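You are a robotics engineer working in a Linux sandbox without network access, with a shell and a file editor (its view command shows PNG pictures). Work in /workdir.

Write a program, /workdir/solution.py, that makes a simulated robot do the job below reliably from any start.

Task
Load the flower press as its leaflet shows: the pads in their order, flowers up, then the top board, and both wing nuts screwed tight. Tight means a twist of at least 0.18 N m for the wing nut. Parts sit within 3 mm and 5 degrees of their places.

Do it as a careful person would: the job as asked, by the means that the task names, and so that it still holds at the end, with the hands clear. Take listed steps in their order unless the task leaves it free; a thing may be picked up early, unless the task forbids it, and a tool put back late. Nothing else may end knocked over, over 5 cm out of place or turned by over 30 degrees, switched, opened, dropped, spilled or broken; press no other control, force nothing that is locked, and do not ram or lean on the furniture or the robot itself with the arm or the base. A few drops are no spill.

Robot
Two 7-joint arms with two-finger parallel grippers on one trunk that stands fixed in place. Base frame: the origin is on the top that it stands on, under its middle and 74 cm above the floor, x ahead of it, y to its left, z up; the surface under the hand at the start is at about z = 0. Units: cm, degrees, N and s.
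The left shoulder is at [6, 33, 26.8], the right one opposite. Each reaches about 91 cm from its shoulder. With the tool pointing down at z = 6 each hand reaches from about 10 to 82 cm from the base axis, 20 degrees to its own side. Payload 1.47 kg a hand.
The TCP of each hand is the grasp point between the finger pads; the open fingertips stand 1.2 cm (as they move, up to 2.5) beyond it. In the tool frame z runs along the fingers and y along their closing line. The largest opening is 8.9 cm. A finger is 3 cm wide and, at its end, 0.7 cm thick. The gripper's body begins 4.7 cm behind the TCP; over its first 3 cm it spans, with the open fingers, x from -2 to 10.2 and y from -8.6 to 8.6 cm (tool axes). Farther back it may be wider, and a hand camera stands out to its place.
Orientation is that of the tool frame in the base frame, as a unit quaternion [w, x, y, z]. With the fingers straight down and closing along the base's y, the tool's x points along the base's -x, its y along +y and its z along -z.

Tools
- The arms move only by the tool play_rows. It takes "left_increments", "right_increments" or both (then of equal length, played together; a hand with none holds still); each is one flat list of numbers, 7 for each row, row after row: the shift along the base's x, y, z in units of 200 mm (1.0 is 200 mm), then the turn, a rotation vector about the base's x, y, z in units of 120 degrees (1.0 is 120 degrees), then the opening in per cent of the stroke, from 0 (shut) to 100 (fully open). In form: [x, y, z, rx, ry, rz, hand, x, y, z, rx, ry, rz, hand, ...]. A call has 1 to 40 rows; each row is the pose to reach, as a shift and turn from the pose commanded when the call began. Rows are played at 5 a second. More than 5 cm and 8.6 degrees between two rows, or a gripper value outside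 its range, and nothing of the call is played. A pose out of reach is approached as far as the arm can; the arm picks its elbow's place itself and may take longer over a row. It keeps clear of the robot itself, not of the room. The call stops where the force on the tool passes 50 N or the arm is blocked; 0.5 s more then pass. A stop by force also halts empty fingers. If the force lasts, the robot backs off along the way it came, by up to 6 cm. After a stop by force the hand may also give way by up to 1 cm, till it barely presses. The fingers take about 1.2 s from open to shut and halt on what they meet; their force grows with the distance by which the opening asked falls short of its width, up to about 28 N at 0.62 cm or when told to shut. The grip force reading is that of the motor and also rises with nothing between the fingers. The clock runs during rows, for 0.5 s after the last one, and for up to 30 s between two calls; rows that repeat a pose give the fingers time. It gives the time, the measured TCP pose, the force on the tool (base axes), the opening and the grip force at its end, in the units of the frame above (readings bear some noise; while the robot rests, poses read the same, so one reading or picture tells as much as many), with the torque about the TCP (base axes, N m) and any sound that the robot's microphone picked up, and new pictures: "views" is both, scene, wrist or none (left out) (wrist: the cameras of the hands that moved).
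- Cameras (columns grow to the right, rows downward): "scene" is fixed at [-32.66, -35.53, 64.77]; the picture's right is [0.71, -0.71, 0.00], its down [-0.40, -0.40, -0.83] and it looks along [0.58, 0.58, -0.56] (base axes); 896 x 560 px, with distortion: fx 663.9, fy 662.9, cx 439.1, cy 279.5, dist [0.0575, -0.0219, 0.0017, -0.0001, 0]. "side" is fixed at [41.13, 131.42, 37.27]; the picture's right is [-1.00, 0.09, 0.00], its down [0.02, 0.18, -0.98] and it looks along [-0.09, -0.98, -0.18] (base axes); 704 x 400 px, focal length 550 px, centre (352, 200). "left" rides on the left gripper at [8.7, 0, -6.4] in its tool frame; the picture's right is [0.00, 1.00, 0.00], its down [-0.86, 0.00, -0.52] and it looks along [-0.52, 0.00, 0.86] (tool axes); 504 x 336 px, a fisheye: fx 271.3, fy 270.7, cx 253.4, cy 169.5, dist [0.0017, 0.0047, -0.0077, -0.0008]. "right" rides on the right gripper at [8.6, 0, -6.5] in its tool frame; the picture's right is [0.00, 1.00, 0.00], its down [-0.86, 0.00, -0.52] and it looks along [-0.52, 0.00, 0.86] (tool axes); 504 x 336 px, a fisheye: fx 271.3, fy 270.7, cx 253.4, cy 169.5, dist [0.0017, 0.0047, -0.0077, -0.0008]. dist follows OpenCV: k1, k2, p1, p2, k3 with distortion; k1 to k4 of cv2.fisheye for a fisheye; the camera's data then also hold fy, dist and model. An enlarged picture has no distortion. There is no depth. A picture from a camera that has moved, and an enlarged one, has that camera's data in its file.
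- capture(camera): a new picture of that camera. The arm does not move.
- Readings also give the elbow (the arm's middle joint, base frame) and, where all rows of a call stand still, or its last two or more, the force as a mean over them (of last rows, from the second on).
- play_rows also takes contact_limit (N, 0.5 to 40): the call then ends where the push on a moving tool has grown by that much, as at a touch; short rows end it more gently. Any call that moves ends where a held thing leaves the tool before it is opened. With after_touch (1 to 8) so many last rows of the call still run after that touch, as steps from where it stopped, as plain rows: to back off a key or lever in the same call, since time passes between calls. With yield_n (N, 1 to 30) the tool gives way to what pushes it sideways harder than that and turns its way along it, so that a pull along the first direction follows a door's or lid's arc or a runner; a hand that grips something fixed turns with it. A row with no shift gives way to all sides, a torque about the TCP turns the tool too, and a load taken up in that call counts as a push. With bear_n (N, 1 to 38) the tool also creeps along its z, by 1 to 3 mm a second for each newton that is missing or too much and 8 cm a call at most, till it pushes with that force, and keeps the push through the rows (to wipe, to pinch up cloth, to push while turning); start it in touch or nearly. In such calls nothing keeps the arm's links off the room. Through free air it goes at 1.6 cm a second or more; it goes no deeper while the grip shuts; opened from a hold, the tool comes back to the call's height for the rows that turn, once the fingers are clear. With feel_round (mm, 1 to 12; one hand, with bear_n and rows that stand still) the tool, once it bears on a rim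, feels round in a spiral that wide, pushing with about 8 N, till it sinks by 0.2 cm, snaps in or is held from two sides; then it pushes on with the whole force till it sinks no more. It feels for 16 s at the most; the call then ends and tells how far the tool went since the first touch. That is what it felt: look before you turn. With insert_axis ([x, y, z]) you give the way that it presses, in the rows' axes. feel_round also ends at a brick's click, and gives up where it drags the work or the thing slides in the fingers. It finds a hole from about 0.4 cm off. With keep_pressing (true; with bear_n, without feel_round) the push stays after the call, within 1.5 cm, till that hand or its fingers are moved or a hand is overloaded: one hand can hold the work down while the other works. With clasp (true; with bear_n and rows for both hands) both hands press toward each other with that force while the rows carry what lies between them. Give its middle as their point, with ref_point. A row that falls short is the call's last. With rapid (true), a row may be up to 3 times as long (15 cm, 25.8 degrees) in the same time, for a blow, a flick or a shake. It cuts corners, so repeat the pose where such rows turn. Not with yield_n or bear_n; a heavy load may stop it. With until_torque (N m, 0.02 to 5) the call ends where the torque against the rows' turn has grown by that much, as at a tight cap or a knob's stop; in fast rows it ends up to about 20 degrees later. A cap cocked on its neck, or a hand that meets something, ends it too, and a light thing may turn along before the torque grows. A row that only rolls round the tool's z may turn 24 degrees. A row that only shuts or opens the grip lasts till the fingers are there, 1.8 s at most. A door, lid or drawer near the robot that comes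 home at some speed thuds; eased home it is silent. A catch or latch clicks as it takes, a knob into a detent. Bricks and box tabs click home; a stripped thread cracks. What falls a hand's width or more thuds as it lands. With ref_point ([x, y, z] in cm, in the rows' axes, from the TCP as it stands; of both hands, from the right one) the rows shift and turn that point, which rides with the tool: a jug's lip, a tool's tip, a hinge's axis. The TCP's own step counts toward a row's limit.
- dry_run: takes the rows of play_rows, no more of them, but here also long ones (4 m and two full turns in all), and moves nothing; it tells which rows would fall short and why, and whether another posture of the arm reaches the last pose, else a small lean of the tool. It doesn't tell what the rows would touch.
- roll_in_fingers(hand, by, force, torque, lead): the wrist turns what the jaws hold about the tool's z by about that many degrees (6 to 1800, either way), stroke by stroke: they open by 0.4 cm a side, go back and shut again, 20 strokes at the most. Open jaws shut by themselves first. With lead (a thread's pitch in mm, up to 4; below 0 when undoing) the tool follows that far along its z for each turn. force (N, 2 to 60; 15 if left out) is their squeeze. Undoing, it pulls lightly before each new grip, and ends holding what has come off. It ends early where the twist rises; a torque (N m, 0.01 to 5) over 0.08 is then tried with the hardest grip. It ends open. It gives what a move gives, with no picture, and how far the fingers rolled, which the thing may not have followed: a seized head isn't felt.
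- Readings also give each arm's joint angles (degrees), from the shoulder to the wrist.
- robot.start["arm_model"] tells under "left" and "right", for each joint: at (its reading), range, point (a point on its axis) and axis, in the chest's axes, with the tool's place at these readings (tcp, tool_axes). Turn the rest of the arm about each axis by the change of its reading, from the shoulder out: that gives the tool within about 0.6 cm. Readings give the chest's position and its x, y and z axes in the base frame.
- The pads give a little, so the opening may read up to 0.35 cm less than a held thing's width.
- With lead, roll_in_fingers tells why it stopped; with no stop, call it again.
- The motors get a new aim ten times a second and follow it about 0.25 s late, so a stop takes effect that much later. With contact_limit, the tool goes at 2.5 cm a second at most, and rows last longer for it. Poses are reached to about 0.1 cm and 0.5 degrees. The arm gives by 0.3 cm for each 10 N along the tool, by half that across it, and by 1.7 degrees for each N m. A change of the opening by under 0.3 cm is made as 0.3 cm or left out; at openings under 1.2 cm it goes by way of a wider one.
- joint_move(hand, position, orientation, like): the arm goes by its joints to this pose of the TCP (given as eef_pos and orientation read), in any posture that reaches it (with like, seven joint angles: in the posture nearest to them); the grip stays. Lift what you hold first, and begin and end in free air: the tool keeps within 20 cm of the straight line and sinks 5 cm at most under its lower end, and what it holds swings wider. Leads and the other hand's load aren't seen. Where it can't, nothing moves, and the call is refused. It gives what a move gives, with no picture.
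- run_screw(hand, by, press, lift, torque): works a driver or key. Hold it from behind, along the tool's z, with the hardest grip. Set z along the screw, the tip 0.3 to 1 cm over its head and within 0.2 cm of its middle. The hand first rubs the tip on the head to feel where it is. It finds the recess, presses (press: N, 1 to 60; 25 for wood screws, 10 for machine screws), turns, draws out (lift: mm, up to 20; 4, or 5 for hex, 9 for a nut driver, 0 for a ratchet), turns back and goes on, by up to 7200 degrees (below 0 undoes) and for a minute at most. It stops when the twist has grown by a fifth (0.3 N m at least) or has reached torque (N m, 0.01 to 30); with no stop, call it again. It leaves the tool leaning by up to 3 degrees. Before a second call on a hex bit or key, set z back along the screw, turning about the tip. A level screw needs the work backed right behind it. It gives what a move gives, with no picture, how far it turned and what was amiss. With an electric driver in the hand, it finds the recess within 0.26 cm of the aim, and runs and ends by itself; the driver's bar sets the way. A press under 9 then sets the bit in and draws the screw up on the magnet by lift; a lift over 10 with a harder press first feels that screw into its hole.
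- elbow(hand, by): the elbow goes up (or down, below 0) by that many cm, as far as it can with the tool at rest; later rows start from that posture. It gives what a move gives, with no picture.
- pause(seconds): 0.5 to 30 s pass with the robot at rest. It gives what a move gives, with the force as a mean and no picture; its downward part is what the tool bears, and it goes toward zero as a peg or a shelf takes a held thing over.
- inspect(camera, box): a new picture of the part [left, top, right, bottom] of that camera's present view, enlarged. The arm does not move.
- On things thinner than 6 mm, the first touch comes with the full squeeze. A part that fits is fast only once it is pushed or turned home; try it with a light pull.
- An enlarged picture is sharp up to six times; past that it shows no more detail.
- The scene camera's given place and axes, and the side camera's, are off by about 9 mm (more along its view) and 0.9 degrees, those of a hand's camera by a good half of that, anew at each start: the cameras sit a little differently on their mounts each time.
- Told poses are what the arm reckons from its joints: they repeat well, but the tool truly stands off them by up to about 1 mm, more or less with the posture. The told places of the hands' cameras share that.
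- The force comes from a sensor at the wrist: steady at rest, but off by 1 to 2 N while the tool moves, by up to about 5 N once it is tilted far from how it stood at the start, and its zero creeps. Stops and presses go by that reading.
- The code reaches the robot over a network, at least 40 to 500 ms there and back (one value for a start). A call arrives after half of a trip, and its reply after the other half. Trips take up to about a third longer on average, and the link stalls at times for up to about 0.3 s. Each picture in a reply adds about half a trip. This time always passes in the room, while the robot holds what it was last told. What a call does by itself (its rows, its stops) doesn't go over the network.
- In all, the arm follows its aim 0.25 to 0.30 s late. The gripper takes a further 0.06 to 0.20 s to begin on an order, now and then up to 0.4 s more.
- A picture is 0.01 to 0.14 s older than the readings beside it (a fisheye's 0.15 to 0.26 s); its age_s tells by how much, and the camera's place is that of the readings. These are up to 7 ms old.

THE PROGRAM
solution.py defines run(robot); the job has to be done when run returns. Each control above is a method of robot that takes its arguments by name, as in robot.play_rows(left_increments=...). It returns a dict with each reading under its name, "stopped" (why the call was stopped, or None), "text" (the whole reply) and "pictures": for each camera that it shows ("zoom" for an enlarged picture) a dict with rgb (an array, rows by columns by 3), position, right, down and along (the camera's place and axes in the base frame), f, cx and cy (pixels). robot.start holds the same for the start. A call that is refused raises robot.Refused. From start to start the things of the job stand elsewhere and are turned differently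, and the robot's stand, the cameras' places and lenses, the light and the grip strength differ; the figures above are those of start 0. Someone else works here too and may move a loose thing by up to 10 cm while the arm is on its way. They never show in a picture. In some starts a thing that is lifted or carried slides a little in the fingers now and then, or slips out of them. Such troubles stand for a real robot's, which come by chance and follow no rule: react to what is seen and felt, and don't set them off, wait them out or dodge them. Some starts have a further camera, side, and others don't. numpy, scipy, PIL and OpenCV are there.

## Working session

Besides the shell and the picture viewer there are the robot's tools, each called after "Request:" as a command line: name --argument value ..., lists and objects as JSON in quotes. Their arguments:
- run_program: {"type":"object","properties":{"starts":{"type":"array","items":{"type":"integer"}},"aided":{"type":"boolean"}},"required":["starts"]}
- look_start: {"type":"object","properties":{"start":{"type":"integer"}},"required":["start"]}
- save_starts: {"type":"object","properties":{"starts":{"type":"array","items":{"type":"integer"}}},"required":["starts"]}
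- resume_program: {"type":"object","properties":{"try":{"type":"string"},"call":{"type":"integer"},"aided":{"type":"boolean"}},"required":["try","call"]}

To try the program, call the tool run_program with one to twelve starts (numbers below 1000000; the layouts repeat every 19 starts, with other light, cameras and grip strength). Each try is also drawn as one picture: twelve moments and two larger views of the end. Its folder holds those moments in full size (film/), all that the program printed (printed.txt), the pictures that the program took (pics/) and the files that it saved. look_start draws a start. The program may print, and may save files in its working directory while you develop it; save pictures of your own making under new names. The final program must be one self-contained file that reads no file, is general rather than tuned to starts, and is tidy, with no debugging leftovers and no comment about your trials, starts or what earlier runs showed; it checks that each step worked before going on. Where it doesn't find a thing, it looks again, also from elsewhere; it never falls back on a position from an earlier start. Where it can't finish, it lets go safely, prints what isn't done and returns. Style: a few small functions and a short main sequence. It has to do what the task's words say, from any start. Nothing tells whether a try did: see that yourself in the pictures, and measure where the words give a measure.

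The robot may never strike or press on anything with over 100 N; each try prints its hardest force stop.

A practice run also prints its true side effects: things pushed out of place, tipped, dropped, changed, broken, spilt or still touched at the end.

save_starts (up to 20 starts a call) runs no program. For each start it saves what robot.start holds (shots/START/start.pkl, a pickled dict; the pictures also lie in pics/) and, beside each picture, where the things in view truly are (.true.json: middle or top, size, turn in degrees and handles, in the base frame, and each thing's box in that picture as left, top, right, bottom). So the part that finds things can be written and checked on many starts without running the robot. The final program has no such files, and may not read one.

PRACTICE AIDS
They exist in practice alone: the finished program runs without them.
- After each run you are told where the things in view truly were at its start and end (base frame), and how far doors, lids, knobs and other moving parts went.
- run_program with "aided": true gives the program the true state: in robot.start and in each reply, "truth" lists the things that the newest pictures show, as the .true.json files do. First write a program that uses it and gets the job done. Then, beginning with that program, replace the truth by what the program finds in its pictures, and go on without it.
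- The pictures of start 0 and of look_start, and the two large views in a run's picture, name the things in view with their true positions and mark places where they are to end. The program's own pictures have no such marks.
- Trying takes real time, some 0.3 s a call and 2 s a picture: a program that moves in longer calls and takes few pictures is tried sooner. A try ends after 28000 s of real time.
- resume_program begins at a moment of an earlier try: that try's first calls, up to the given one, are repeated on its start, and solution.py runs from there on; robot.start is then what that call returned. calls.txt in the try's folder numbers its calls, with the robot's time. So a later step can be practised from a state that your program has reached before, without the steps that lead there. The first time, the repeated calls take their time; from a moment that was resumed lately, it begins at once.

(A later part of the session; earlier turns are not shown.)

View /workdir/runs/011_start24/film.png

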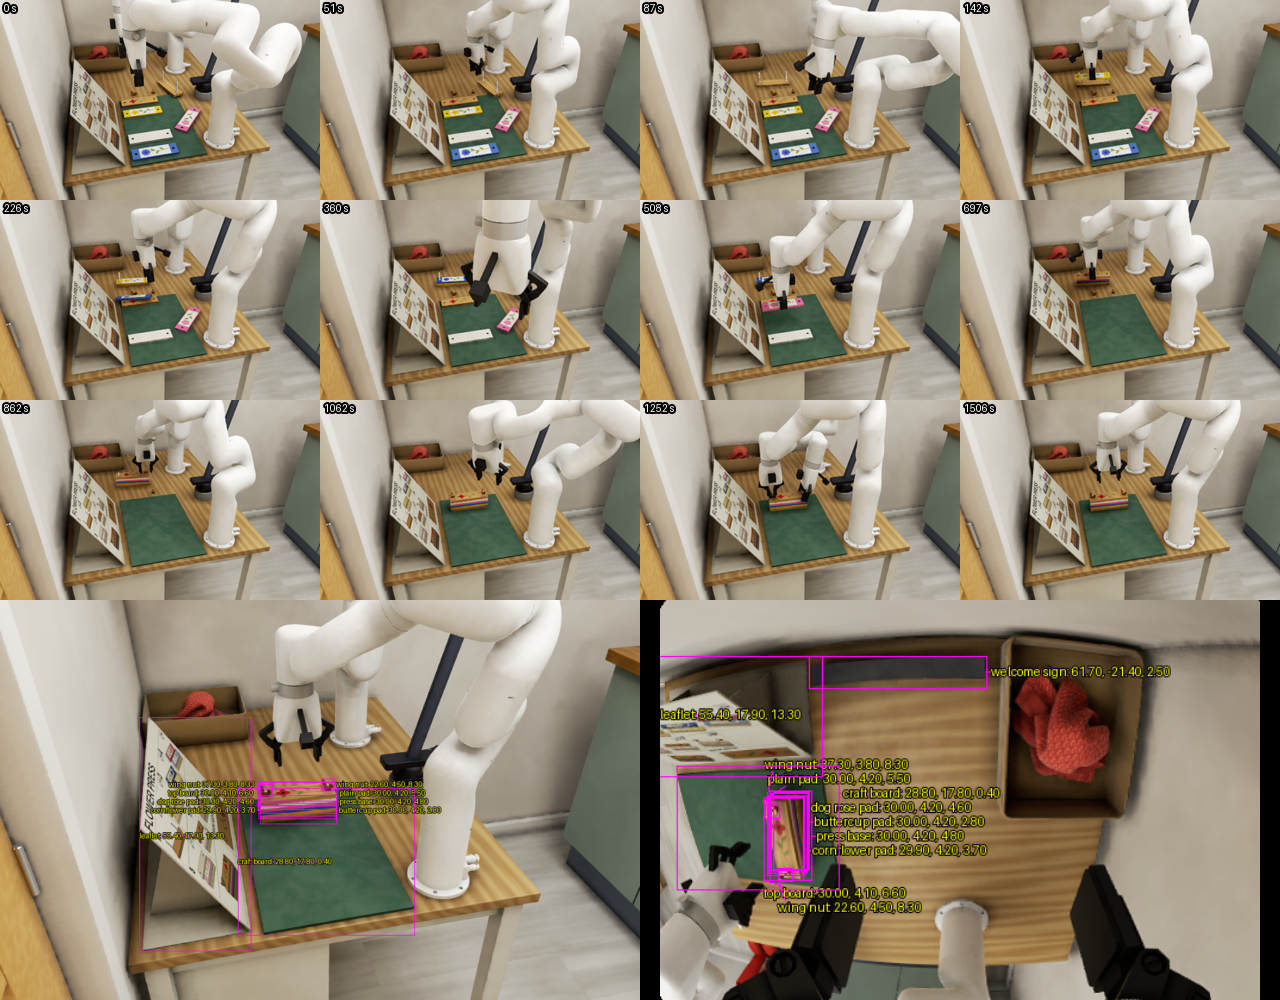

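```bash
cd /workdir && awk '/==> True \{.end.: 1\}/{f=1} f' runs/011_start24/trace.txt | grep -v " pic " | cut -c1-190 | sed 's/ lean 0 / /; s/<tighten//; s/row [0-9]* (left hand): the/STOP/' | grep -v -E "travel<.*(survey|look_at|rest)" | head -120
```

```text
1015.6 start_nut [0.9s] ==> True {'end': 1}
1015.6 plan [0.0s] press left grasp [ 0.    0.    5.33 -0.    0.    0.  ] w5.8 goal [30.   4.   0.8] y0 t0
   . 1018.5 l grip<pick<relocate<bring_to_workplace [ 33.99 -22.9   16.95] yaw 270 F [-0.6  0.5  0.5] Mz 0.00 gap 8.01 J [ 61  33   4  81  -2  66 -25]  
   . 1021.0 l travel<pick<relocate<bring_to_workplace [ 34.28 -20.82  13.96] yaw -7 F [-0.5  0.2  0.3] Mz 0.00 gap 8.01 J [62 31  1 89  0 60 55]  
1022.2 look_again [0.1s] press [ 34.43 -20.72   3.97] y-7 t4 err [ 0.13  0.18 -0.03] y-0.4 t0
   . 1025.8 l feel<pick<relocate<bring_to_workplace [ 34.36 -21.05   8.25] yaw -7 lean 4 F [-0.5  0.4  0.3] Mz -0.01 gap 8.01 J [63 38  0 87 -3 58 58]  
   . 1027.8 l feel<pick<relocate<bring_to_workplace [ 34.39 -20.82   5.29] yaw -7 lean 4 F [-0.6  0.3  0.4] Mz -0.01 gap 8.01 J [63 40  0 88 -3 54 58]  
   . 1030.1 l grip<pick<relocate<bring_to_workplace [ 34.37 -20.87   5.36] yaw -7 lean 4 F [-1.   1.2  3.1] Mz -0.02 gap 5.64 J [63 40  0 88 -3 54 58]  
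   . 1031.2 l move<pick<relocate<bring_to_workplace [ 34.37 -20.76   7.72] yaw -7 lean 4 F [-0.7  0.3 -3.2] Mz -0.02 gap 5.64 J [63 38  0 88 -3 57 58]  
   . 1033.3 l travel<put<relocate<bring_to_workplace [29.97  3.99  7.74] yaw -0 F [-0.6  0.3 -3.5] Mz -0.01 gap 5.61 J [ 53  -2  -2 147   0  35  51]  
   . 1035.1 l feel<put<relocate<bring_to_workplace [30.    3.95  6.33] yaw 0 F [-1.   0.  -1.9] Mz 0.01 gap 5.61 J [ 52   0  -2 148   0  32  51] STOP force on the to
   . 1036.5 l grip<release<put<relocate [30.04  4.03  6.34] yaw 0 F [-0.5  0.4  0.3] Mz -0.01 gap 7.44 J [ 52   0  -2 148   0  32  51]  
   . 1038.0 l move<rise<release<put [29.99  4.03 14.06] yaw 0 F [-0.3  0.1  0.4] Mz -0.01 gap 7.44 J [ 52 -11  -1 144  -1  47  51]  
1038.0 tighten [0.3s] ==> False {'end': -1}
1063.5 appraise_press [0.3s] 6 0.81 press [30.06  3.99  4.8 ] y-0 t0 F err [ 0.16  0.09 -0.  ] y-0.0 t0
1073.5 find_nut [0.1s] [22.66  4.    8.8 ] -> wing n [22.53  4.1   8.66] y95 t2 err [0.03 0.1  0.16] y0.4 t0
1077.4 find_nut [0.2s] [37.46  3.99  8.8 ] -> wing n [37.37  4.06  8.63] y97 t1 err [0.07 0.16 0.13] y0.3 t0
1077.4 survey [7.1s] mount [-0.78  0.04  0.18  0.22  0.3   0.65] layers 6
      press [30.06  3.99  4.8 ] y-0 t0 F err [ 0.16  0.09 -0.  ] y-0.0 t0
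      wing n [22.53  4.1   8.66] y95 t2 err [0.03 0.1  0.16] y0.4 t0
      wing n [37.37  4.06  8.63] y97 t1 err [0.07 0.16 0.13] y0.3 t0
   . 1080.3 l grip<grip_nut [36.14  2.46 20.8 ] yaw 229 F [-0.5  0.3  0.6] Mz 0.00 gap 4.77 J [ 45  -6   0 128   0  59 -86]  
   . 1085.8 l travel<grip_nut [22.63  3.97 17.8 ] yaw 90 F [-0.6  0.4  0.5] Mz 0.01 gap 4.77 J [ 57 -23   4 148   2  55 149]  
1087.1 find_nut [0.2s] [22.66  4.    8.8 ] -> wing n [22.74  4.02  8.67] y95 t1 err [0.24 0.02 0.17] y0.0 t0
   . 1091.9 l travel<grip_nut [22.74  4.01 14.05] yaw -85 F [-0.5  0.3  0.4] Mz 0.01 gap 4.77 J [ 59 -19   2 152   0  48 -25]  
   . 1094.3 l feel<grip_nut [22.76  4.   10.02] yaw -85 F [-0.7  0.3  0.3] Mz 0.01 gap 4.77 J [ 58 -13   2 154   0  39 -25]  
   . 1096.1 l grip<grip_nut [22.64  4.    9.99] yaw -85 F [-3.1  0.2  0.9] Mz 0.00 gap 1.80 J [ 58 -13   2 154   1  39 -26]  
   . 1097.5 r grip [ 51.52 -33.01  49.84] yaw 0 lean 10 F [ 0.4 -0.7 -0.4] Mz 0.03 gap 8.01 J [ 0 -5  0 80  0 95  0]  
   . 1099.0 r travel<travel [ 44.47 -14.48  32.57] yaw 2 lean 5 F [ 0.1 -0.7  0. ] Mz 0.00 gap 8.01 J [ 22 -10   0 111   6  79  20]  
   . 1101.3 r travel<travel [37.51  3.89 15.2 ] yaw -0 lean 15 F [-0.1 -0.9 -0.2] Mz -0.02 gap 8.01 J [ 44  15   1 109  11  66  40]  
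   . 1106.0 r feel [37.44  4.01  7.26] yaw -0 lean 15 F [ 0.  -1.  -0.1] Mz -0.02 gap 8.01 J [ 44  23   2 113  12  55  38]  
   . 1107.4 r grip [37.44  4.01  7.25] yaw -0 lean 15 F [ 0.2 -0.7  0. ] Mz -0.01 gap 6.09 J [ 44  23   2 113  12  55  38]  
   . 1109.0 l grip<stroke [22.75  4.01 10.02] yaw -85 F [-0.6  0.4  0.2] Mz 0.00 gap 4.80 J [ 58 -13   2 154   1  39 -26]  
   . 1111.4 l stroke [22.77  4.03  9.98] yaw 90 F [-0.6  0.4  0.4] Mz 0.01 gap 4.80 J [ 36 -15  25 155  10  39 143]  
   . 1113.2 l grip<stroke [22.74  4.03  9.95] yaw 90 F [-1.7  0.4  0.3] Mz 0.01 gap 1.80 J [ 36 -15  25 154  10  39 143]  
   . 1121.9 l stroke [22.73  4.05  9.92] yaw 270 F [-2.9  0.9  0.4] Mz 0.05 gap 1.80 J [ 57 -13   3 154   1  39 -31]  
   . 1123.5 l grip<stroke [22.76  4.    9.95] yaw -90 F [-0.8  0.5  0.4] Mz 0.01 gap 4.80 J [ 57 -13   3 154   2  39 -31]  
   . 1125.8 l stroke [22.8   4.01 10.  ] yaw 90 F [-0.7  0.2  0.5] Mz 0.00 gap 4.80 J [ 34 -15  27 154  11  39 142]  
   . 1127.4 l grip<stroke [22.72  3.98  9.99] yaw 90 F [-2.   0.   0.5] Mz 0.00 gap 1.80 J [ 34 -15  27 154  11  39 142]  
   . 1136.2 l stroke [22.75  4.    9.93] yaw -90 F [-0.3  0.2  0.6] Mz 0.02 gap 1.80 J [ 57 -13   3 154   1  39 -31]  
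   . 1137.7 l grip<stroke [22.75  4.01  9.93] yaw -90 F [-0.3  0.4  0.4] Mz 0.01 gap 4.80 J [ 57 -13   3 154   1  39 -31]  
   . 1140.1 l stroke [22.73  3.96 10.02] yaw 90 F [-0.6  0.4  0.2] Mz 0.01 gap 4.80 J [ 34 -15  27 154  10  39 142]  
   . 1141.9 l grip<stroke [22.73  3.98 10.  ] yaw 90 F [-0.2  0.6  0.3] Mz 0.02 gap 1.80 J [ 34 -15  26 154  10  39 142]  
   . 1150.7 l stroke [22.73  3.97  9.93] yaw 270 F [-0.1  0.3  0.7] Mz 0.00 gap 1.80 J [ 58 -13   2 155   1  38 -31]  
   . 1152.3 l grip<stroke [22.73  3.97  9.92] yaw 270 F [-0.4  0.3  0.4] Mz 0.01 gap 4.80 J [ 58 -13   2 155   1  38 -30]  
   . 1154.7 l stroke [22.76  4.01  9.97] yaw 90 F [-0.3  0.5  0.4] Mz 0.01 gap 4.80 J [ 35 -15  26 154  10  39 142]  
   . 1156.4 l grip<stroke [22.74  4.    9.97] yaw 90 F [-1.6  0.3  0.6] Mz 0.01 gap 1.80 J [ 35 -15  26 154  10  39 142]  
   . 1165.2 l stroke [22.73  3.98  9.91] yaw -90 F [-0.9  0.1  0.6] Mz 0.09 gap 1.71 J [ 59 -13   1 155   1  38 -30]  
   . 1166.8 l grip<stroke [22.72  3.99  9.94] yaw -90 F [-0.6  0.1  0.5] Mz 0.02 gap 4.83 J [ 59 -13   1 155   1  39 -30]  
   . 1169.1 l stroke [22.78  4.01  9.99] yaw 90 F [-0.4  0.4  0.6] Mz 0.01 gap 4.83 J [ 36 -15  25 154  10  39 143]  
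   . 1170.9 l grip<stroke [22.75  4.01  9.98] yaw 90 F [-1.6  0.3  0.6] Mz -0.01 gap 1.71 J [ 36 -15  25 154  10  39 142]  
   . 1174.3 l stroke [22.75  4.02  9.97] yaw 61 F [0.1 0.1 0.3] Mz -0.04 gap 1.80 J [ 39 -14  22 154   8  39 115] STOP torque grew by the amount asked; the c
   . 1185.1 l stroke [22.73  4.13  9.92] yaw -83 F [-0.7  1.3  0.6] Mz 0.12 gap 1.80 J [ 55 -13   5 154   2  39 -24] STOP torque grew by the amount asked; t
   . 1186.4 l grip<release [22.72  4.14  9.91] yaw -83 F [-0.6  0.5  0.6] Mz 0.01 gap 4.77 J [ 55 -13   5 154   2  39 -24]  
   . 1187.7 l move<rise<release [22.72  4.13 14.06] yaw -83 F [-0.5  0.4  0.4] Mz 0.00 gap 4.77 J [ 55 -19   5 152   2  48 -25]  
   . 1189.0 r grip<release [37.44  3.97  7.24] yaw -0 lean 15 F [ 0.2 -1.2 -0.2] Mz -0.03 gap 7.92 J [ 44  22   2 113  12  55  38]  
   . 1190.4 r move<rise<release [37.45  3.92 14.08] yaw -0 lean 15 F [ 0.5 -1.  -0.1] Mz -0.02 gap 7.92 J [ 43  16   2 110  11  65  40]  
1197.2 appraise_press [0.1s] 6 0.69 press [30.17  4.08  4.8 ] y-1 t0 F err [ 0.07  0.08 -0.  ] y0.1 t0
1197.2 tighten [0.9s] ==> True {'end': -1}
   . 1198.5 l grip<grip_nut [30.29  1.98 17.84] yaw -83 F [-0.6  0.6  0.5] Mz 0.01 gap 4.77 J [ 51 -11   1 137   0  54 -32]  
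   . 1202.7 l travel<grip_nut [37.61  3.91 17.78] yaw 90 F [-0.6  0.6  0.5] Mz 0.01 gap 4.77 J [ 33  -4   9 130   1  54 132]  
1203.9 find_nut [0.2s] [37.57  3.97  8.8 ] -> wing n [37.69  3.89  8.71] y96 t1 err [0.19 0.09 0.21] y-0.3 t0
   . 1208.8 l travel<grip_nut [37.67  3.89 14.05] yaw -84 F [-0.4  0.4  0.7] Mz 0.01 gap 4.77 J [ 35   0   8 133   0  48 -42]  
   . 1211.2 l feel<grip_nut [37.71  3.85  9.97] yaw -84 F [-0.5  0.4  0.3] Mz 0.01 gap 4.77 J [ 35   4   8 135  -1  41 -41]  
   . 1212.8 l grip<grip_nut [37.58  3.84  9.98] yaw -84 F [-2.9  0.   0.8] Mz 0.00 gap 1.80 J [ 35   4   8 135  -1  41 -41]  
   . 1214.5 r grip [ 51.57 -33.05  49.77] yaw 0 lean 10 F [ 0.6 -0.6 -0.3] Mz 0.03 gap 7.92 J [ 1 -5 -1 80  0 95  0]  
   . 1217.7 r travel [22.74  4.17 15.19] yaw 179 lean 15 F [ 0.6 -0.8 -0.3] Mz 0.04 gap 7.92 J [ 75  -8  -3 141 -22  45 -92]  
   . 1221.7 r feel [22.79  4.16  7.2 ] yaw 179 lean 15 F [ 0.3 -0.9 -0.2] Mz 0.05 gap 7.92 J [ 73   3  -3 144 -28  31 -85]  
   . 1223.0 r grip [22.78  4.17  7.2 ] yaw 179 lean 15 F [ 0.3 -0.8 -0.4] Mz 0.05 gap 6.12 J [ 73   3  -3 144 -28  31 -85]  
   . 1224.6 l grip<stroke [37.7   3.83  9.98] yaw -84 F [-0.6  0.4  0.3] Mz 0.01 gap 4.80 J [ 35   4   8 135  -1  41 -41]  
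   . 1227.0 l stroke [37.69  3.86  9.99] yaw 90 F [-0.8  0.2  0.2] Mz 0.01 gap 4.80 J [ 40   4   3 136   0  40 133]  
   . 1228.7 l grip<stroke [37.66  3.88  9.98] yaw 90 F [-1.4  0.6  0.7] Mz 0.01 gap 1.80 J [ 40   4   3 136   0  40 133]  
   . 1237.6 l stroke [37.67  3.88  9.92] yaw 270 F [-0.9 -0.3  0.6] Mz 0.04 gap 1.80 J [ 31   4  12 136  -1  40 -46]  
   . 1239.2 l grip<stroke [37.67  3.89  9.92] yaw 270 F [-0.6  0.4  0.5] Mz 0.01 gap 4.80 J [ 31   4  12 136  -1  40 -46]  
   . 1241.5 l stroke [37.67  3.89  9.97] yaw 90 F [-0.6  0.2  0.6] Mz 0.01 gap 4.80 J [ 36   4   6 136   0  40 133]  
   . 1243.7 l grip<stroke [37.68  3.89 10.06] yaw 90 F [-0.5  0.6  0.6] Mz 0.02 gap 1.80 J [ 36   4   6 136   0  41 133]  
   . 1252.5 l stroke [37.73  3.83 10.  ] yaw -90 F [-0.6  0.   0.5] Mz 0.02 gap 1.80 J [ 28   4  15 135  -2  40 -46]  
   . 1254.0 l grip<stroke [37.73  3.83 10.  ] yaw -90 F [-0.8  0.4  0.5] Mz 0.01 gap 4.80 J [ 28   4  15 135  -2  40 -46]  
   . 1256.4 l stroke [37.72  3.88 10.07] yaw 90 F [-0.6  0.3  0.7] Mz 0.00 gap 4.80 J [ 34   4   8 136  -1  40 134]  
   . 1258.2 l grip<stroke [37.7   3.88 10.05] yaw 90 F [-1.   0.1  0.7] Mz 0.02 gap 1.80 J [ 34   4   8 136  -1  40 133]  
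   . 1267.0 l stroke [37.66  3.85  9.99] yaw -90 F [-3.4 -1.3  1.4] Mz 0.01 gap 1.77 J [ 26   4  17 136  -2  40 -46]  
   . 1268.6 l grip<stroke [37.68  3.85  9.97] yaw 270 F [-0.6  0.4  0.6] Mz 0.02 gap 4.77 J [ 26   4  17 135  -2  41 -46]  
   . 1270.9 l stroke [37.68  3.85 10.01] yaw 90 F [-0.4  0.5  0.6] Mz 0.01 gap 4.77 J [ 32   4  10 136  -1  40 134]  
   . 1272.7 l grip<stroke [37.66  3.85  9.99] yaw 90 F [-1.2  0.3  0.8] Mz 0.01 gap 1.77 J [ 32   4  10 136  -1  40 133]  
   . 1281.5 l stroke [37.74  3.87  9.97] yaw 270 F [ 2.2 -0.3  0.6] Mz 0.05 gap 1.77 J [ 24   4  19 135  -2  40 -46]  
   . 1283.3 l grip<stroke [37.74  3.87  9.97] yaw 270 F [-0.4  0.3  0.7] Mz 0.01 gap 4.77 J [ 24   4  19 135  -2  40 -46]  
   . 1285.7 l stroke [37.74  3.89 10.02] yaw 90 F [-0.7  0.4  0.6] Mz 0.02 gap 4.77 J [ 31   4  11 136  -1  40 134]  
   . 1287.4 l grip<stroke [37.74  3.88 10.01] yaw 90 F [-0.3  0.5  0.5] Mz 0.02 gap 1.77 J [ 31   4  12 135  -1  40 133]  
   . 1298.8 l stroke [37.67  3.89  9.91] yaw -38 F [-0.3 -0.4  0.6] Mz -0.03 gap 1.80 J [ 25   4  17 136  -2  40   5] STOP torque grew by the amount asked; 
   . 1302.3 l stroke [37.66  3.82  9.88] yaw -75 F [-0.3 -0.3  0.4] Mz -0.05 gap 1.77 J [ 23   4  19 136  -1  40 -31] STOP torque grew by the amount asked; 
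   . 1303.9 l grip<release [37.66  3.82  9.88] yaw -75 F [-0.3  0.3  0.4] Mz 0.01 gap 4.77 J [ 23   4  19 136  -1  40 -31]  
   . 1305.1 l move<rise<release [37.61  3.9  14.07] yaw -75 F [-0.7  0.4  0.4] Mz 0.02 gap 4.77 J [ 23  -1  19 133   1  47 -33]  
   . 1306.5 r grip<release [22.75  4.24  7.17] yaw 179 lean 15 F [ 0.3 -0.9 -0.1] Mz 0.04 gap 7.92 J [ 73   3  -2 144 -28  31 -85]  
   . 1307.9 r move<rise<release [22.79  4.24 13.95] yaw 179 lean 15 F [ 0.3 -0.6 -0.5] Mz 0.04 gap 7.92 J [ 73  -7  -1 142 -22  42 -92]  
1314.1 appraise_press [0.1s] 6 0.85 press [30.34  4.37  4.68] y-1 t2 err [ 0.14  0.17 -0.12] y0.6 t0
1314.1 tighten [0.9s] ==> True {'end': 1}
1314.1 plan [0.0s] press left grasp [ 0.    0.    5.33 -0.    0.    0.  ] w5.8 goal [ 30. -10.   0.] y0 t0
   . 1316.3 l grip<pick<relocate<bring_to_workplace [30.71  2.16 17.8 ] yaw -75 F [-0.5  0.   0.5] Mz 0.00 gap 7.95 J [ 51 -10   0 137   0  54 -23]  
   . 1318.6 l travel<pick<relocate<bring_to_workplace [30.49  4.26 14.89] yaw -1 lean 2 F [-0.4  0.2  0.5] Mz 0.01 gap 7.95 J [ 48 -10   1 141   0  51  48]  
1319.9 look_again [0.1s] press [30.26  4.05  4.81] y-2 t3 err [ 0.06 -0.15  0.01] y-0.2 t0
   . 1323.4 l feel<pick<relocate<bring_to_workplace [30.25  4.28  9.17] yaw -2 lean 3 F [-0.3  0.2  0.6] Mz 0.02 gap 7.95 J [ 48  -5   1 149   4  35  44]  
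   . 1325.6 l feel<pick<relocate<bring_to_workplace [30.27  4.13  6.14] yaw -2 lean 3 F [-0.4  0.3  0.4] Mz 0.02 gap 7.95 J [ 48   0   2 149   4  29  44]  
   . 1331.3 l grip<pick<relocate<bring_to_workplace [30.23  4.16  6.12] yaw -2 lean 2 F [-0.2  2.7  0.9] Mz 0.08 gap 5.79 J [ 48   0   2 149   3  30  44]  
   . 1332.3 l move<pick<relocate<bring_to_workplace [30.24  4.13  7.47] yaw -2 lean 2 F [-0.3  0.3 -3.6] Mz 0.01 gap 5.79 J [ 48  -2   2 149   4  32  44]  
   . 1333.8 l travel<put<relocate<bring_to_workplace [29.99 -9.96  7.42] yaw 0 F [-0.2  0.7 -3.9] Mz 0.01 gap 5.76 J [ 61  17   0 123   0  41  61]  
   . 1336.0 l feel<put<relocate<bring_to_workplace [ 30.06 -10.     5.23] yaw 0 F [-1.1  1.1  0.4] Mz 0.10 gap 5.73 J [ 60  20   0 123   0  38  61] STOP force on the
   . 1337.4 l grip<release<put<relocate [ 30.06 -10.01   5.23] yaw 0 F [-0.3  0.3  0.3] Mz 0.02 gap 7.56 J [ 60  20   0 123   0  38  61]  
   . 1339.0 l move<rise<release<put [ 30.   -10.03  14.01] yaw 0 F [-0.6  0.   0.4] Mz 0.01 gap 7.56 J [ 60  10   1 120   0  50  61]  
1339.0 tighten [0.3s] ==> False {'end': -1}
1364.9 appraise_press [0.3s] 6 0.88 press [ 30.08 -10.02   4.  ] y0 t0 F err [ 0.08 -0.02 -0.  ] y0.1 t0
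1375.7 find_nut [0.2s] [ 22.68 -10.04   8.  ] -> wing n [22.47 -9.98  7.9 ] y124 t1 err [-0.13  0.02  0.4 ] y-0.5 t0
1379.5 find_nut [0.2s] [ 37.48 -10.01   8.  ] -> wing n [37.27 -9.98  7.87] y128 t1 err [-0.13  0.02  0.37] y-0.3 t0
1379.5 survey [6.7s] mount [-0.78  0.04  0.18  0.22  0.3   0.65] layers 6
      press [ 30.08 -10.02   4.  ] y0 t0 F err [ 0.08 -0.02 -0.  ] y0.1 t0
      wing n [22.47 -9.98  7.9 ] y124 t1 err [-0.13  0.02  0.4 ] y-0.5 t0
      wing n [37.27 -9.98  7.87] y128 t1 err [-0.13  0.02  0.37] y-0.3 t0
1379.5 plan [0.0s] press left grasp [ 0.    0.    5.33 -0.    0.    0.  ] w5.8 goal [30.   4.   0.8] y0 t0
   . 1382.5 l grip<pick<relocate<bring_to_workplace [ 35.99 -11.46  20.  ] yaw 225 F [-0.2  0.6  0.3] Mz 0.01 gap 7.95 J [ 56  14   0 104   0  62 -79]  
   . 1386.1 l travel<pick<relocate<bring_to_workplace [ 30.07 -10.03  14.  ] yaw 0 F [0.  0.5 0.5] Mz 0.02 gap 7.95 J [ 63  10  -2 119   1  50  60]  
1387.4 look_again [0.1s] press [ 30.04 -10.07   4.  ] y-0 t0 F err [ 0.04 -0.07 -0.  ] y-0.1 t0
```

```bash
cd /workdir/dev && wc -l p*.py harness.py && cat p1_geo.py p2_see.py
```

```text
  215 p1_geo.py
  143 p2_see.py
  185 p3_find.py
  155 p4_arm.py
  423 p5_job.py
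   63 harness.py
 1184 total
"""Loads a flower press: four pads in the leaflet's order, the top board, then both wing nuts.

The left hand does the work. The right hand fetches what lies too near the left arm, and holds the
press while a nut is tightened. Units are cm, degrees and N; poses are 4 x 4 matrices.
"""
from collections import namedtuple
from contextlib import suppress
from functools import partial
from itertools import product
from operator import itemgetter

import cv2
import numpy as np
from numpy.linalg import inv, norm
from scipy.spatial.transform import Rotation

LENGTH, WIDTH, HOLE, BOLT_TIP, MAT_HEIGHT = 18.0, 5.6, 7.4, 8.0, 0.8
WHITE, WOOD = (222, 220, 214), (192, 156, 96)
Kind = namedtuple("Kind", "thickness body face petal")
KINDS = {
    "press base": Kind(1.6, WOOD, WOOD, WOOD),
    "buttercup pad": Kind(0.9, (213, 195, 48), WHITE, (216, 191, 35)),
    "cornflower pad": Kind(0.9, (77, 117, 192), WHITE, (72, 105, 200)),
    "dog rose pad": Kind(0.9, (211, 116, 162), WHITE, (219, 143, 172)),
    "plain pad": Kind(0.9, WHITE, WHITE, WHITE),
    "top board": Kind(1.2, WOOD, WOOD, (178, 42, 34)),
}
BASE, *ORDER = KINDS
LOOSE, LYING, FLAT = np.array([[2, 2, 1, 10, 10, 10], [2, 2, 0.5, 2, 2, 10], [2, 2, 0.003, 0.02, 0.02, 10]])


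class Setback(Exception):
    """A step did not work out."""


def need(condition, trouble):
    if not condition:
        raise Setback(trouble)


# ---------------------------------------------------------------- geometry

def pose(position=(0, 0, 0), axes=np.eye(3)):
    T = np.eye(4)
    T[:3, :3], T[:3, 3] = axes, position
    return T


def shift(x=0, y=0, z=0):
    return pose((x, y, z))


def turn(x=0, y=0, z=0):
    return pose(axes=Rotation.from_rotvec([x, y, z], degrees=True).as_matrix())


def facing(yaw, lean=0):
    """The tool pointing down, with its camera toward the yaw and raised by the lean."""
    return turn(z=yaw) @ turn(x=180) @ turn(y=lean)


def raised(T, z):
    return shift(z=max(0, z - T[2, 3])) @ T


def twist(T):
    return np.r_[T[:3, 3], Rotation.from_matrix(T[:3, :3]).as_rotvec(degrees=True)]


def carry(T, points):
    return np.asarray(points) @ T[:3, :3].T + T[:3, 3]


def apart(A, B):
    return norm(A[:3, 3] - B[:3, 3])


def offset(A, B):
    """The shift and the turn that lead from pose A to pose B, in the base's axes."""
    return np.r_[B[:3, 3] - A[:3, 3], twist(B @ inv(A))[3:]]


def heading(vector):
    return np.degrees(np.arctan2(vector[1], vector[0]))


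def tilt(T):
    return np.degrees(np.arccos(np.clip(T[2, 2], -1, 1)))


def wrap(angle):
    return (angle + 180) % 360 - 180


def grid(*axes):
    return np.stack(np.meshgrid(*axes, indexing="ij"), -1).astype(float)


def rectangle(length, width):
    return np.array([[1, 1], [-1, 1], [-1, -1], [1, -1]]) * [length / 2, width / 2]


def circle(radius, x=0, corners=24):
    angles = np.linspace(0, 2 * np.pi, corners, endpoint=False)
    return np.c_[x + radius * np.cos(angles), radius * np.sin(angles)]


class Shape:
    """Convex solids, with sample points on their edges and on the lines drawn on them."""

    def __init__(self, spacing):
        self.spacing, self.solids, self.edges = spacing, [], np.zeros((0, 5, 3))

    def edge(self, a, b, face, other, sharp=True, T=np.eye(4)):
        count = max(1, round(norm(b - a) / self.spacing))
        points = carry(T, a + np.outer((np.arange(count) + 0.5) / count, b - a))
        vectors = np.array([(b - a) / norm(b - a), face, other]) @ T[:3, :3].T
        self.edges = np.r_[self.edges, [[point, *vectors, [sharp] * 3] for point in points]]

    def marking(self, outline, z, up=1):
        corners = np.c_[outline, np.full(len(outline), z)]
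        for a, b in zip(corners, np.roll(corners, -1, 0)):
            self.edge(a, b, (0, 0, up), (0, 0, up))
        return self

    def prism(self, outline, low, high, T=np.eye(4), rims=True):
        up = np.array([0, 0, 1.0])
        corners = np.c_[outline, np.zeros(len(outline))]
        sides = np.cross(np.roll(corners, -1, 0) - corners, up)
        sides /= norm(sides, axis=1, keepdims=True)
        for a, b, side, last in zip(corners, np.roll(corners, -1, 0), sides, np.roll(sides, 1, 0)):
            self.edge(a + low * up, a + high * up, side, last, side @ last < 0.1, T)
            for z, face in ((low, -up), (high, up)) if rims else ():
                self.edge(a + z * up, b + z * up, side, face, True, T)
        normals = np.r_[sides, [up, -up]]
        self.solids.append(np.c_[normals, np.r_[-(sides * corners).sum(1), -high, low]] @ inv(T))
        return self

    def entry(self, eye, points):
        """At what share of the way from the eye to each point the shape begins, else 1; in the shape's frame."""
        first = np.ones(len(points))
        for planes in self.solids:
            rate = (points - eye) @ planes[:, :3].T
            at = -(planes[:, :3] @ eye + planes[:, 3] + 0.02) / np.where(rate == 0, 1e-9, rate)
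            enter, leave = np.where(rate < 0, at, 0).max(1), np.where(rate >= 0, at, 1).min(1)
            first = np.minimum(first, np.where(enter < leave, enter, 1))
        return first

    def outline(self, T, eye):
        """The points and directions of the edges that show from the eye, in the shape's frame."""
        eye = carry(inv(T), eye)
        points, directions, face, other, sharp = self.edges.transpose(1, 0, 2)
        slants = ((eye - points) * [face, other]).sum(2) / norm(eye - points, axis=1)
        shown = np.where(sharp[:, 0], slants.max(0) > 0.25, slants.prod(0) < 0)
        shown[shown] = self.entry(eye, points[shown]) == 1
        return points[shown], directions[shown]


def stack_height(layers):
    return sum(KINDS[name].thickness for name in layers)


def stack_shape(layers):
    """Slabs on top of each other. Origin in the middle of the underside, x toward the flowers' heads."""
    top = stack_height(layers)
    shape = Shape(0.6).prism(rectangle(LENGTH, WIDTH), 0, top)
    if KINDS[layers[-1]].body != KINDS[layers[-1]].face:
        shape.marking(rectangle(12.0, 5.0), top)
    for x in (-HOLE, HOLE):
        if layers[0] == BASE:
            shape.prism(circle(0.4, x), top, BOLT_TIP - 0.3, rims=False).marking(circle(0.3, x, 12), BOLT_TIP)
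        else:
            shape.marking(circle(0.5, x, 12), top)
    return shape


def nut_shape():
    """Origin in the middle of the underside, x along the wings."""
    shape = Shape(0.2).prism(circle(0.88), 0, 1.08).marking(circle(0.44), 1.08).marking(circle(0.44), 0, -1)
    wing = np.array([[0.73, 0.29], [1.36, 0.64], [1.9, 1.48], [1.75, 2.07], [1.51, 2.16], [1.12, 2.11], [0.68, 1.08]])
    for side in (0, 180):
        shape.prism(wing, -0.175, 0.175, turn(z=side) @ turn(x=90))
    return shape


def finger_reach(gap):
    """How far the fingertips stand beyond the TCP."""
    return np.sqrt(30.25 - (gap / 2 - 0.87) ** 2) - 2.99


def finger_shape(gap):
    shape = Shape(9)
    for side in (-1, 1):
        for thickness, end in ((1.0, finger_reach(gap) + 0.1), (2.6, finger_reach(gap) - 2.4)):
            shape.prism(rectangle(3.3, thickness) + [0, side * (gap + thickness - 0.1) / 2], -6, end, rims=False)
    return shape


class Part:
    """A shape at a pose; the spread says how far a fit may take it from there."""

    def __init__(self, name, shape, T, spread=LOOSE):
        self.name, self.shape, self.pose, self.spread = name, shape, T, spread

    @property
    def points(self):
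        return carry(self.pose, self.shape.edges[:, 0])

    @property
    def middle(self):
        return self.points.mean(0)

    def entry(self, eye, points):
        return self.shape.entry(carry(inv(self.pose), eye), carry(inv(self.pose), points))


# ---------------------------------------------------------------- seeing

MOUNT = np.array([0.3, 0.3, 0.3, 0.5, 0.5, 0.5])
Match = namedtuple("Match", "view part points pixels normals weights")


class View:
    """A picture of a hand camera. The mount is that camera's measured offset, in the tool's axes."""

    def __init__(self, picture, tool, gap, mount):
        self.lens, self.tool, self.mount, self.fingers = picture, tool, mount, finger_shape(gap)
        self.image = cv2.GaussianBlur(np.float32(picture["rgb"]), (0, 0), 0.7)
        axes = Rotation.from_matrix(np.array([picture[k] for k in ("right", "down", "along")]).T)
        self.told = inv(tool) @ pose(picture["position"], axes.as_matrix())

    @property
    def eye(self):
        return carry(self.tool, self.told[:3, 3] + self.mount[:3])

    def project(self, points):
        lens = self.lens
        local = (points - self.eye) @ (self.tool @ turn(*self.mount[3:]) @ self.told)[:3, :3]
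        scale = 1 / np.maximum(local[..., 2], 1e-3)
        if lens.get("model") == "fisheye":
            off = norm(local[..., :2], axis=-1) + 1e-9
            angle = np.arctan2(off, local[..., 2])
            scale = angle * np.polyval([*lens["dist"][::-1], 1], np.minimum(angle, 1.2) ** 2) / off
        return local[..., :2] * scale[..., None] * [lens["f"], lens.get("fy", lens["f"])] + [lens["cx"], lens["cy"]]

    def shows(self, points, parts=()):
        pixels = self.project(points)
        shown = ((pixels > 3) & (pixels < np.array(self.image.shape[1::-1]) - 4)).all(-1)
        for part in (Part("fingers", self.fingers, self.tool), *parts):
            shown[shown] = part.entry(self.eye, points[shown]) == 1
        return shown

    def sample(self, pixels):
        return cv2.remap(self.image, np.float32(pixels), None, cv2.INTER_LINEAR, borderMode=cv2.BORDER_REPLICATE)

    def colours(self, points):
        return self.sample(self.project(points).reshape(-1, points.shape[-2], 2)).reshape(points.shape)

    def onto(self, points, z):
        """Where the lines of sight through the points meet the level z."""
        rays = points - self.eye
        return self.eye + rays * (z - self.eye[2]) / rays[..., 2:]


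def match(view, part, reach, others=()):
    """Looks for a step in colour across each edge of the part, within reach (cm) of where it should be."""
    points, directions = part.shape.outline(part.pose, view.eye)
    shown = view.shows(carry(part.pose, points), [other for other in others if other is not part])
    points, directions = points[shown], directions[shown]
    if len(points) < 8:
        return Match(view, part, points[:0], np.zeros((0, 2)), np.zeros((0, 2)), np.zeros(0))
    pixels = view.project(carry(part.pose, points))
    along = view.project(carry(part.pose, points + 0.01 * directions)) - pixels
    along /= norm(along, axis=1, keepdims=True) + 1e-12
    normals = along[:, ::-1] * [1, -1]
    reach = max(1.5, reach * view.lens["f"] / norm(part.pose[:3, 3] - view.eye))
    steps = np.arange(-round(reach) * 2 - 4, round(reach) * 2 + 5) / 2
    lines = pixels[:, None] + steps[:, None] * normals[:, None]
    profile = sum(view.sample(lines + k * along[:, None]) for k in (-1, 0, 1)) / 3
    slope = norm(profile[:, 2:] - profile[:, :-2], axis=2)
    left, middle, right = slope[:, :-2], slope[:, 1:-1], slope[:, 2:]
    peaks = np.sqrt(middle) * (middle > left) * (middle >= right) * np.exp(-(steps[2:-2] / reach) ** 2)
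    best = np.arange(len(points)), peaks.argmax(1)
    fine = (right - left)[best] / np.maximum((2 * middle - left - right)[best], 1e-6) / 4
    found = pixels + (steps[2:-2][best[1]] + np.clip(fine, -0.25, 0.25))[:, None] * normals
    return Match(view, part, points, found, normals, np.clip(middle[best] / 8 - 0.3, 0, 1) * (peaks[best] > 0))


def misses(m):
    return ((m.pixels - m.view.project(carry(m.part.pose, m.points))) * m.normals).sum(1)


def solve(matches, priors, tolerance, mount=None):
    """Moves the parts, and the camera's mount if it is given, so that their edges meet the matches."""
    slots = {part: slice(6 * i, 6 * i + 6) for i, part in enumerate(priors)}
    stiffness = 1 / np.r_[np.ravel([part.spread for part in priors]), MOUNT if mount is not None else MOUNT * 1e-6] ** 2
    for _ in range(4):
        offsets = [twist(inv(prior) @ part.pose) for part, prior in priors.items()]
        H, g = np.diag(stiffness), -stiffness * np.r_[np.ravel(offsets), np.zeros(6) if mount is None else mount]
        for m in matches:
            world, error = carry(m.part.pose, m.points), misses(m)
            moved = m.view.project(world[:, None] + 0.01 * np.eye(3)) - m.view.project(world)[:, None]
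            rate = 100 * (moved * m.normals[:, None]).sum(2)
            J = np.zeros((len(error), len(g)))
            for slot, T, origin, sign in ((slots.get(m.part), m.part.pose, m.part.pose[:3, 3], 1),
                                          (slice(-6, None), m.view.tool, m.view.eye, -1)):
                if slot:
                    J[:, slot] = sign * np.c_[rate @ T[:3, :3], np.radians(np.cross(world - origin, rate)) @ T[:3, :3]]
            scale = np.maximum(0.6, tolerance * norm(rate, axis=1))
            weights = m.weights / (1 + (error / scale) ** 2) ** 2 / scale ** 2 / 4
            H, g = H + J.T @ (weights[:, None] * J), g + J.T @ (weights * error)
        step = np.linalg.solve(H, g)
        for part, slot in slots.items():
            part.pose = part.pose @ pose(step[slot][:3]) @ turn(*step[slot][3:])
        if mount is not None:
            mount += step[-6:]


def fit(parts, views, reach=0.6, others=(), mount=None):
    """Fits the parts to the views and returns the share of their edges that was found."""
    priors = {part: part.pose for part in parts}
    for near in reach * np.array([1, 0.7, 0.45, 0.25, 0.12]):
        matches = [match(view, part, near, [*parts, *others]) for view in views for part in parts]
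        solve(matches, priors, near / 2, mount)
    found = np.concatenate([m.weights * (abs(misses(m)) < max(1, m.view.lens["f"] / 500)) for m in matches])
    return found.sum() / max(len(found), 40)


def ranked(options):
    return sorted(options, key=itemgetter(0), reverse=True)


def search(view, shape, poses, radius, cell, keep):
    """Slides the shape, in each of the poses, over the view as seen from above; returns the best places."""
    centre, span = poses[0][:3, 3], round(radius / cell)
    margin = round(norm(shape.edges[:, 0], axis=1).max() * 1.6 / cell)
    axis = np.arange(-span - margin, span + margin + 1) * cell
    floor = centre + grid(axis, axis, [0])[:, :, 0]
    image, shown = view.colours(floor), view.shows(floor)
    dx, dy = (cv2.Sobel(image, -1, *order) / 8 for order in ((0, 1), (1, 0)))
    responses = []
    for angle in np.radians(np.arange(0, 180, 15)):
        across = norm(dy * np.cos(angle) - dx * np.sin(angle), axis=2)
        along = norm(dx * np.cos(angle) + dy * np.sin(angle), axis=2)
        sharp = np.clip((across - 2 * along - 1) / 8, 0, 1)
        sharp = cv2.GaussianBlur(cv2.dilate(np.float32(sharp), np.ones((3, 3))), (0, 0), 0.7)
        responses.append(np.where(shown, sharp, np.float32(0.35)))
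    found = []
    for T in poses:
        points, directions = shape.outline(T, view.eye)
        a, b = (view.onto(carry(T, points + k * directions), centre[2])[:, :2] for k in (0, 0.01))
        cells = np.clip(np.round((a - centre[:2]) / cell).astype(int) + margin, 0, 2 * margin)
        bins = np.round(heading((b - a).T) / 15).astype(int) % 12
        score = sum(responses[k][i:i + 2 * span + 1, j:j + 2 * span + 1] for k, (i, j) in zip(bins, cells)) / len(a)
        for i, j in np.argwhere((score == cv2.dilate(score, np.ones((15, 15)))) & (score > 0.4)):
            found.append((score[i, j], shift((i - span) * cell, (j - span) * cell) @ T))
    return ranked(found)[:keep]
```

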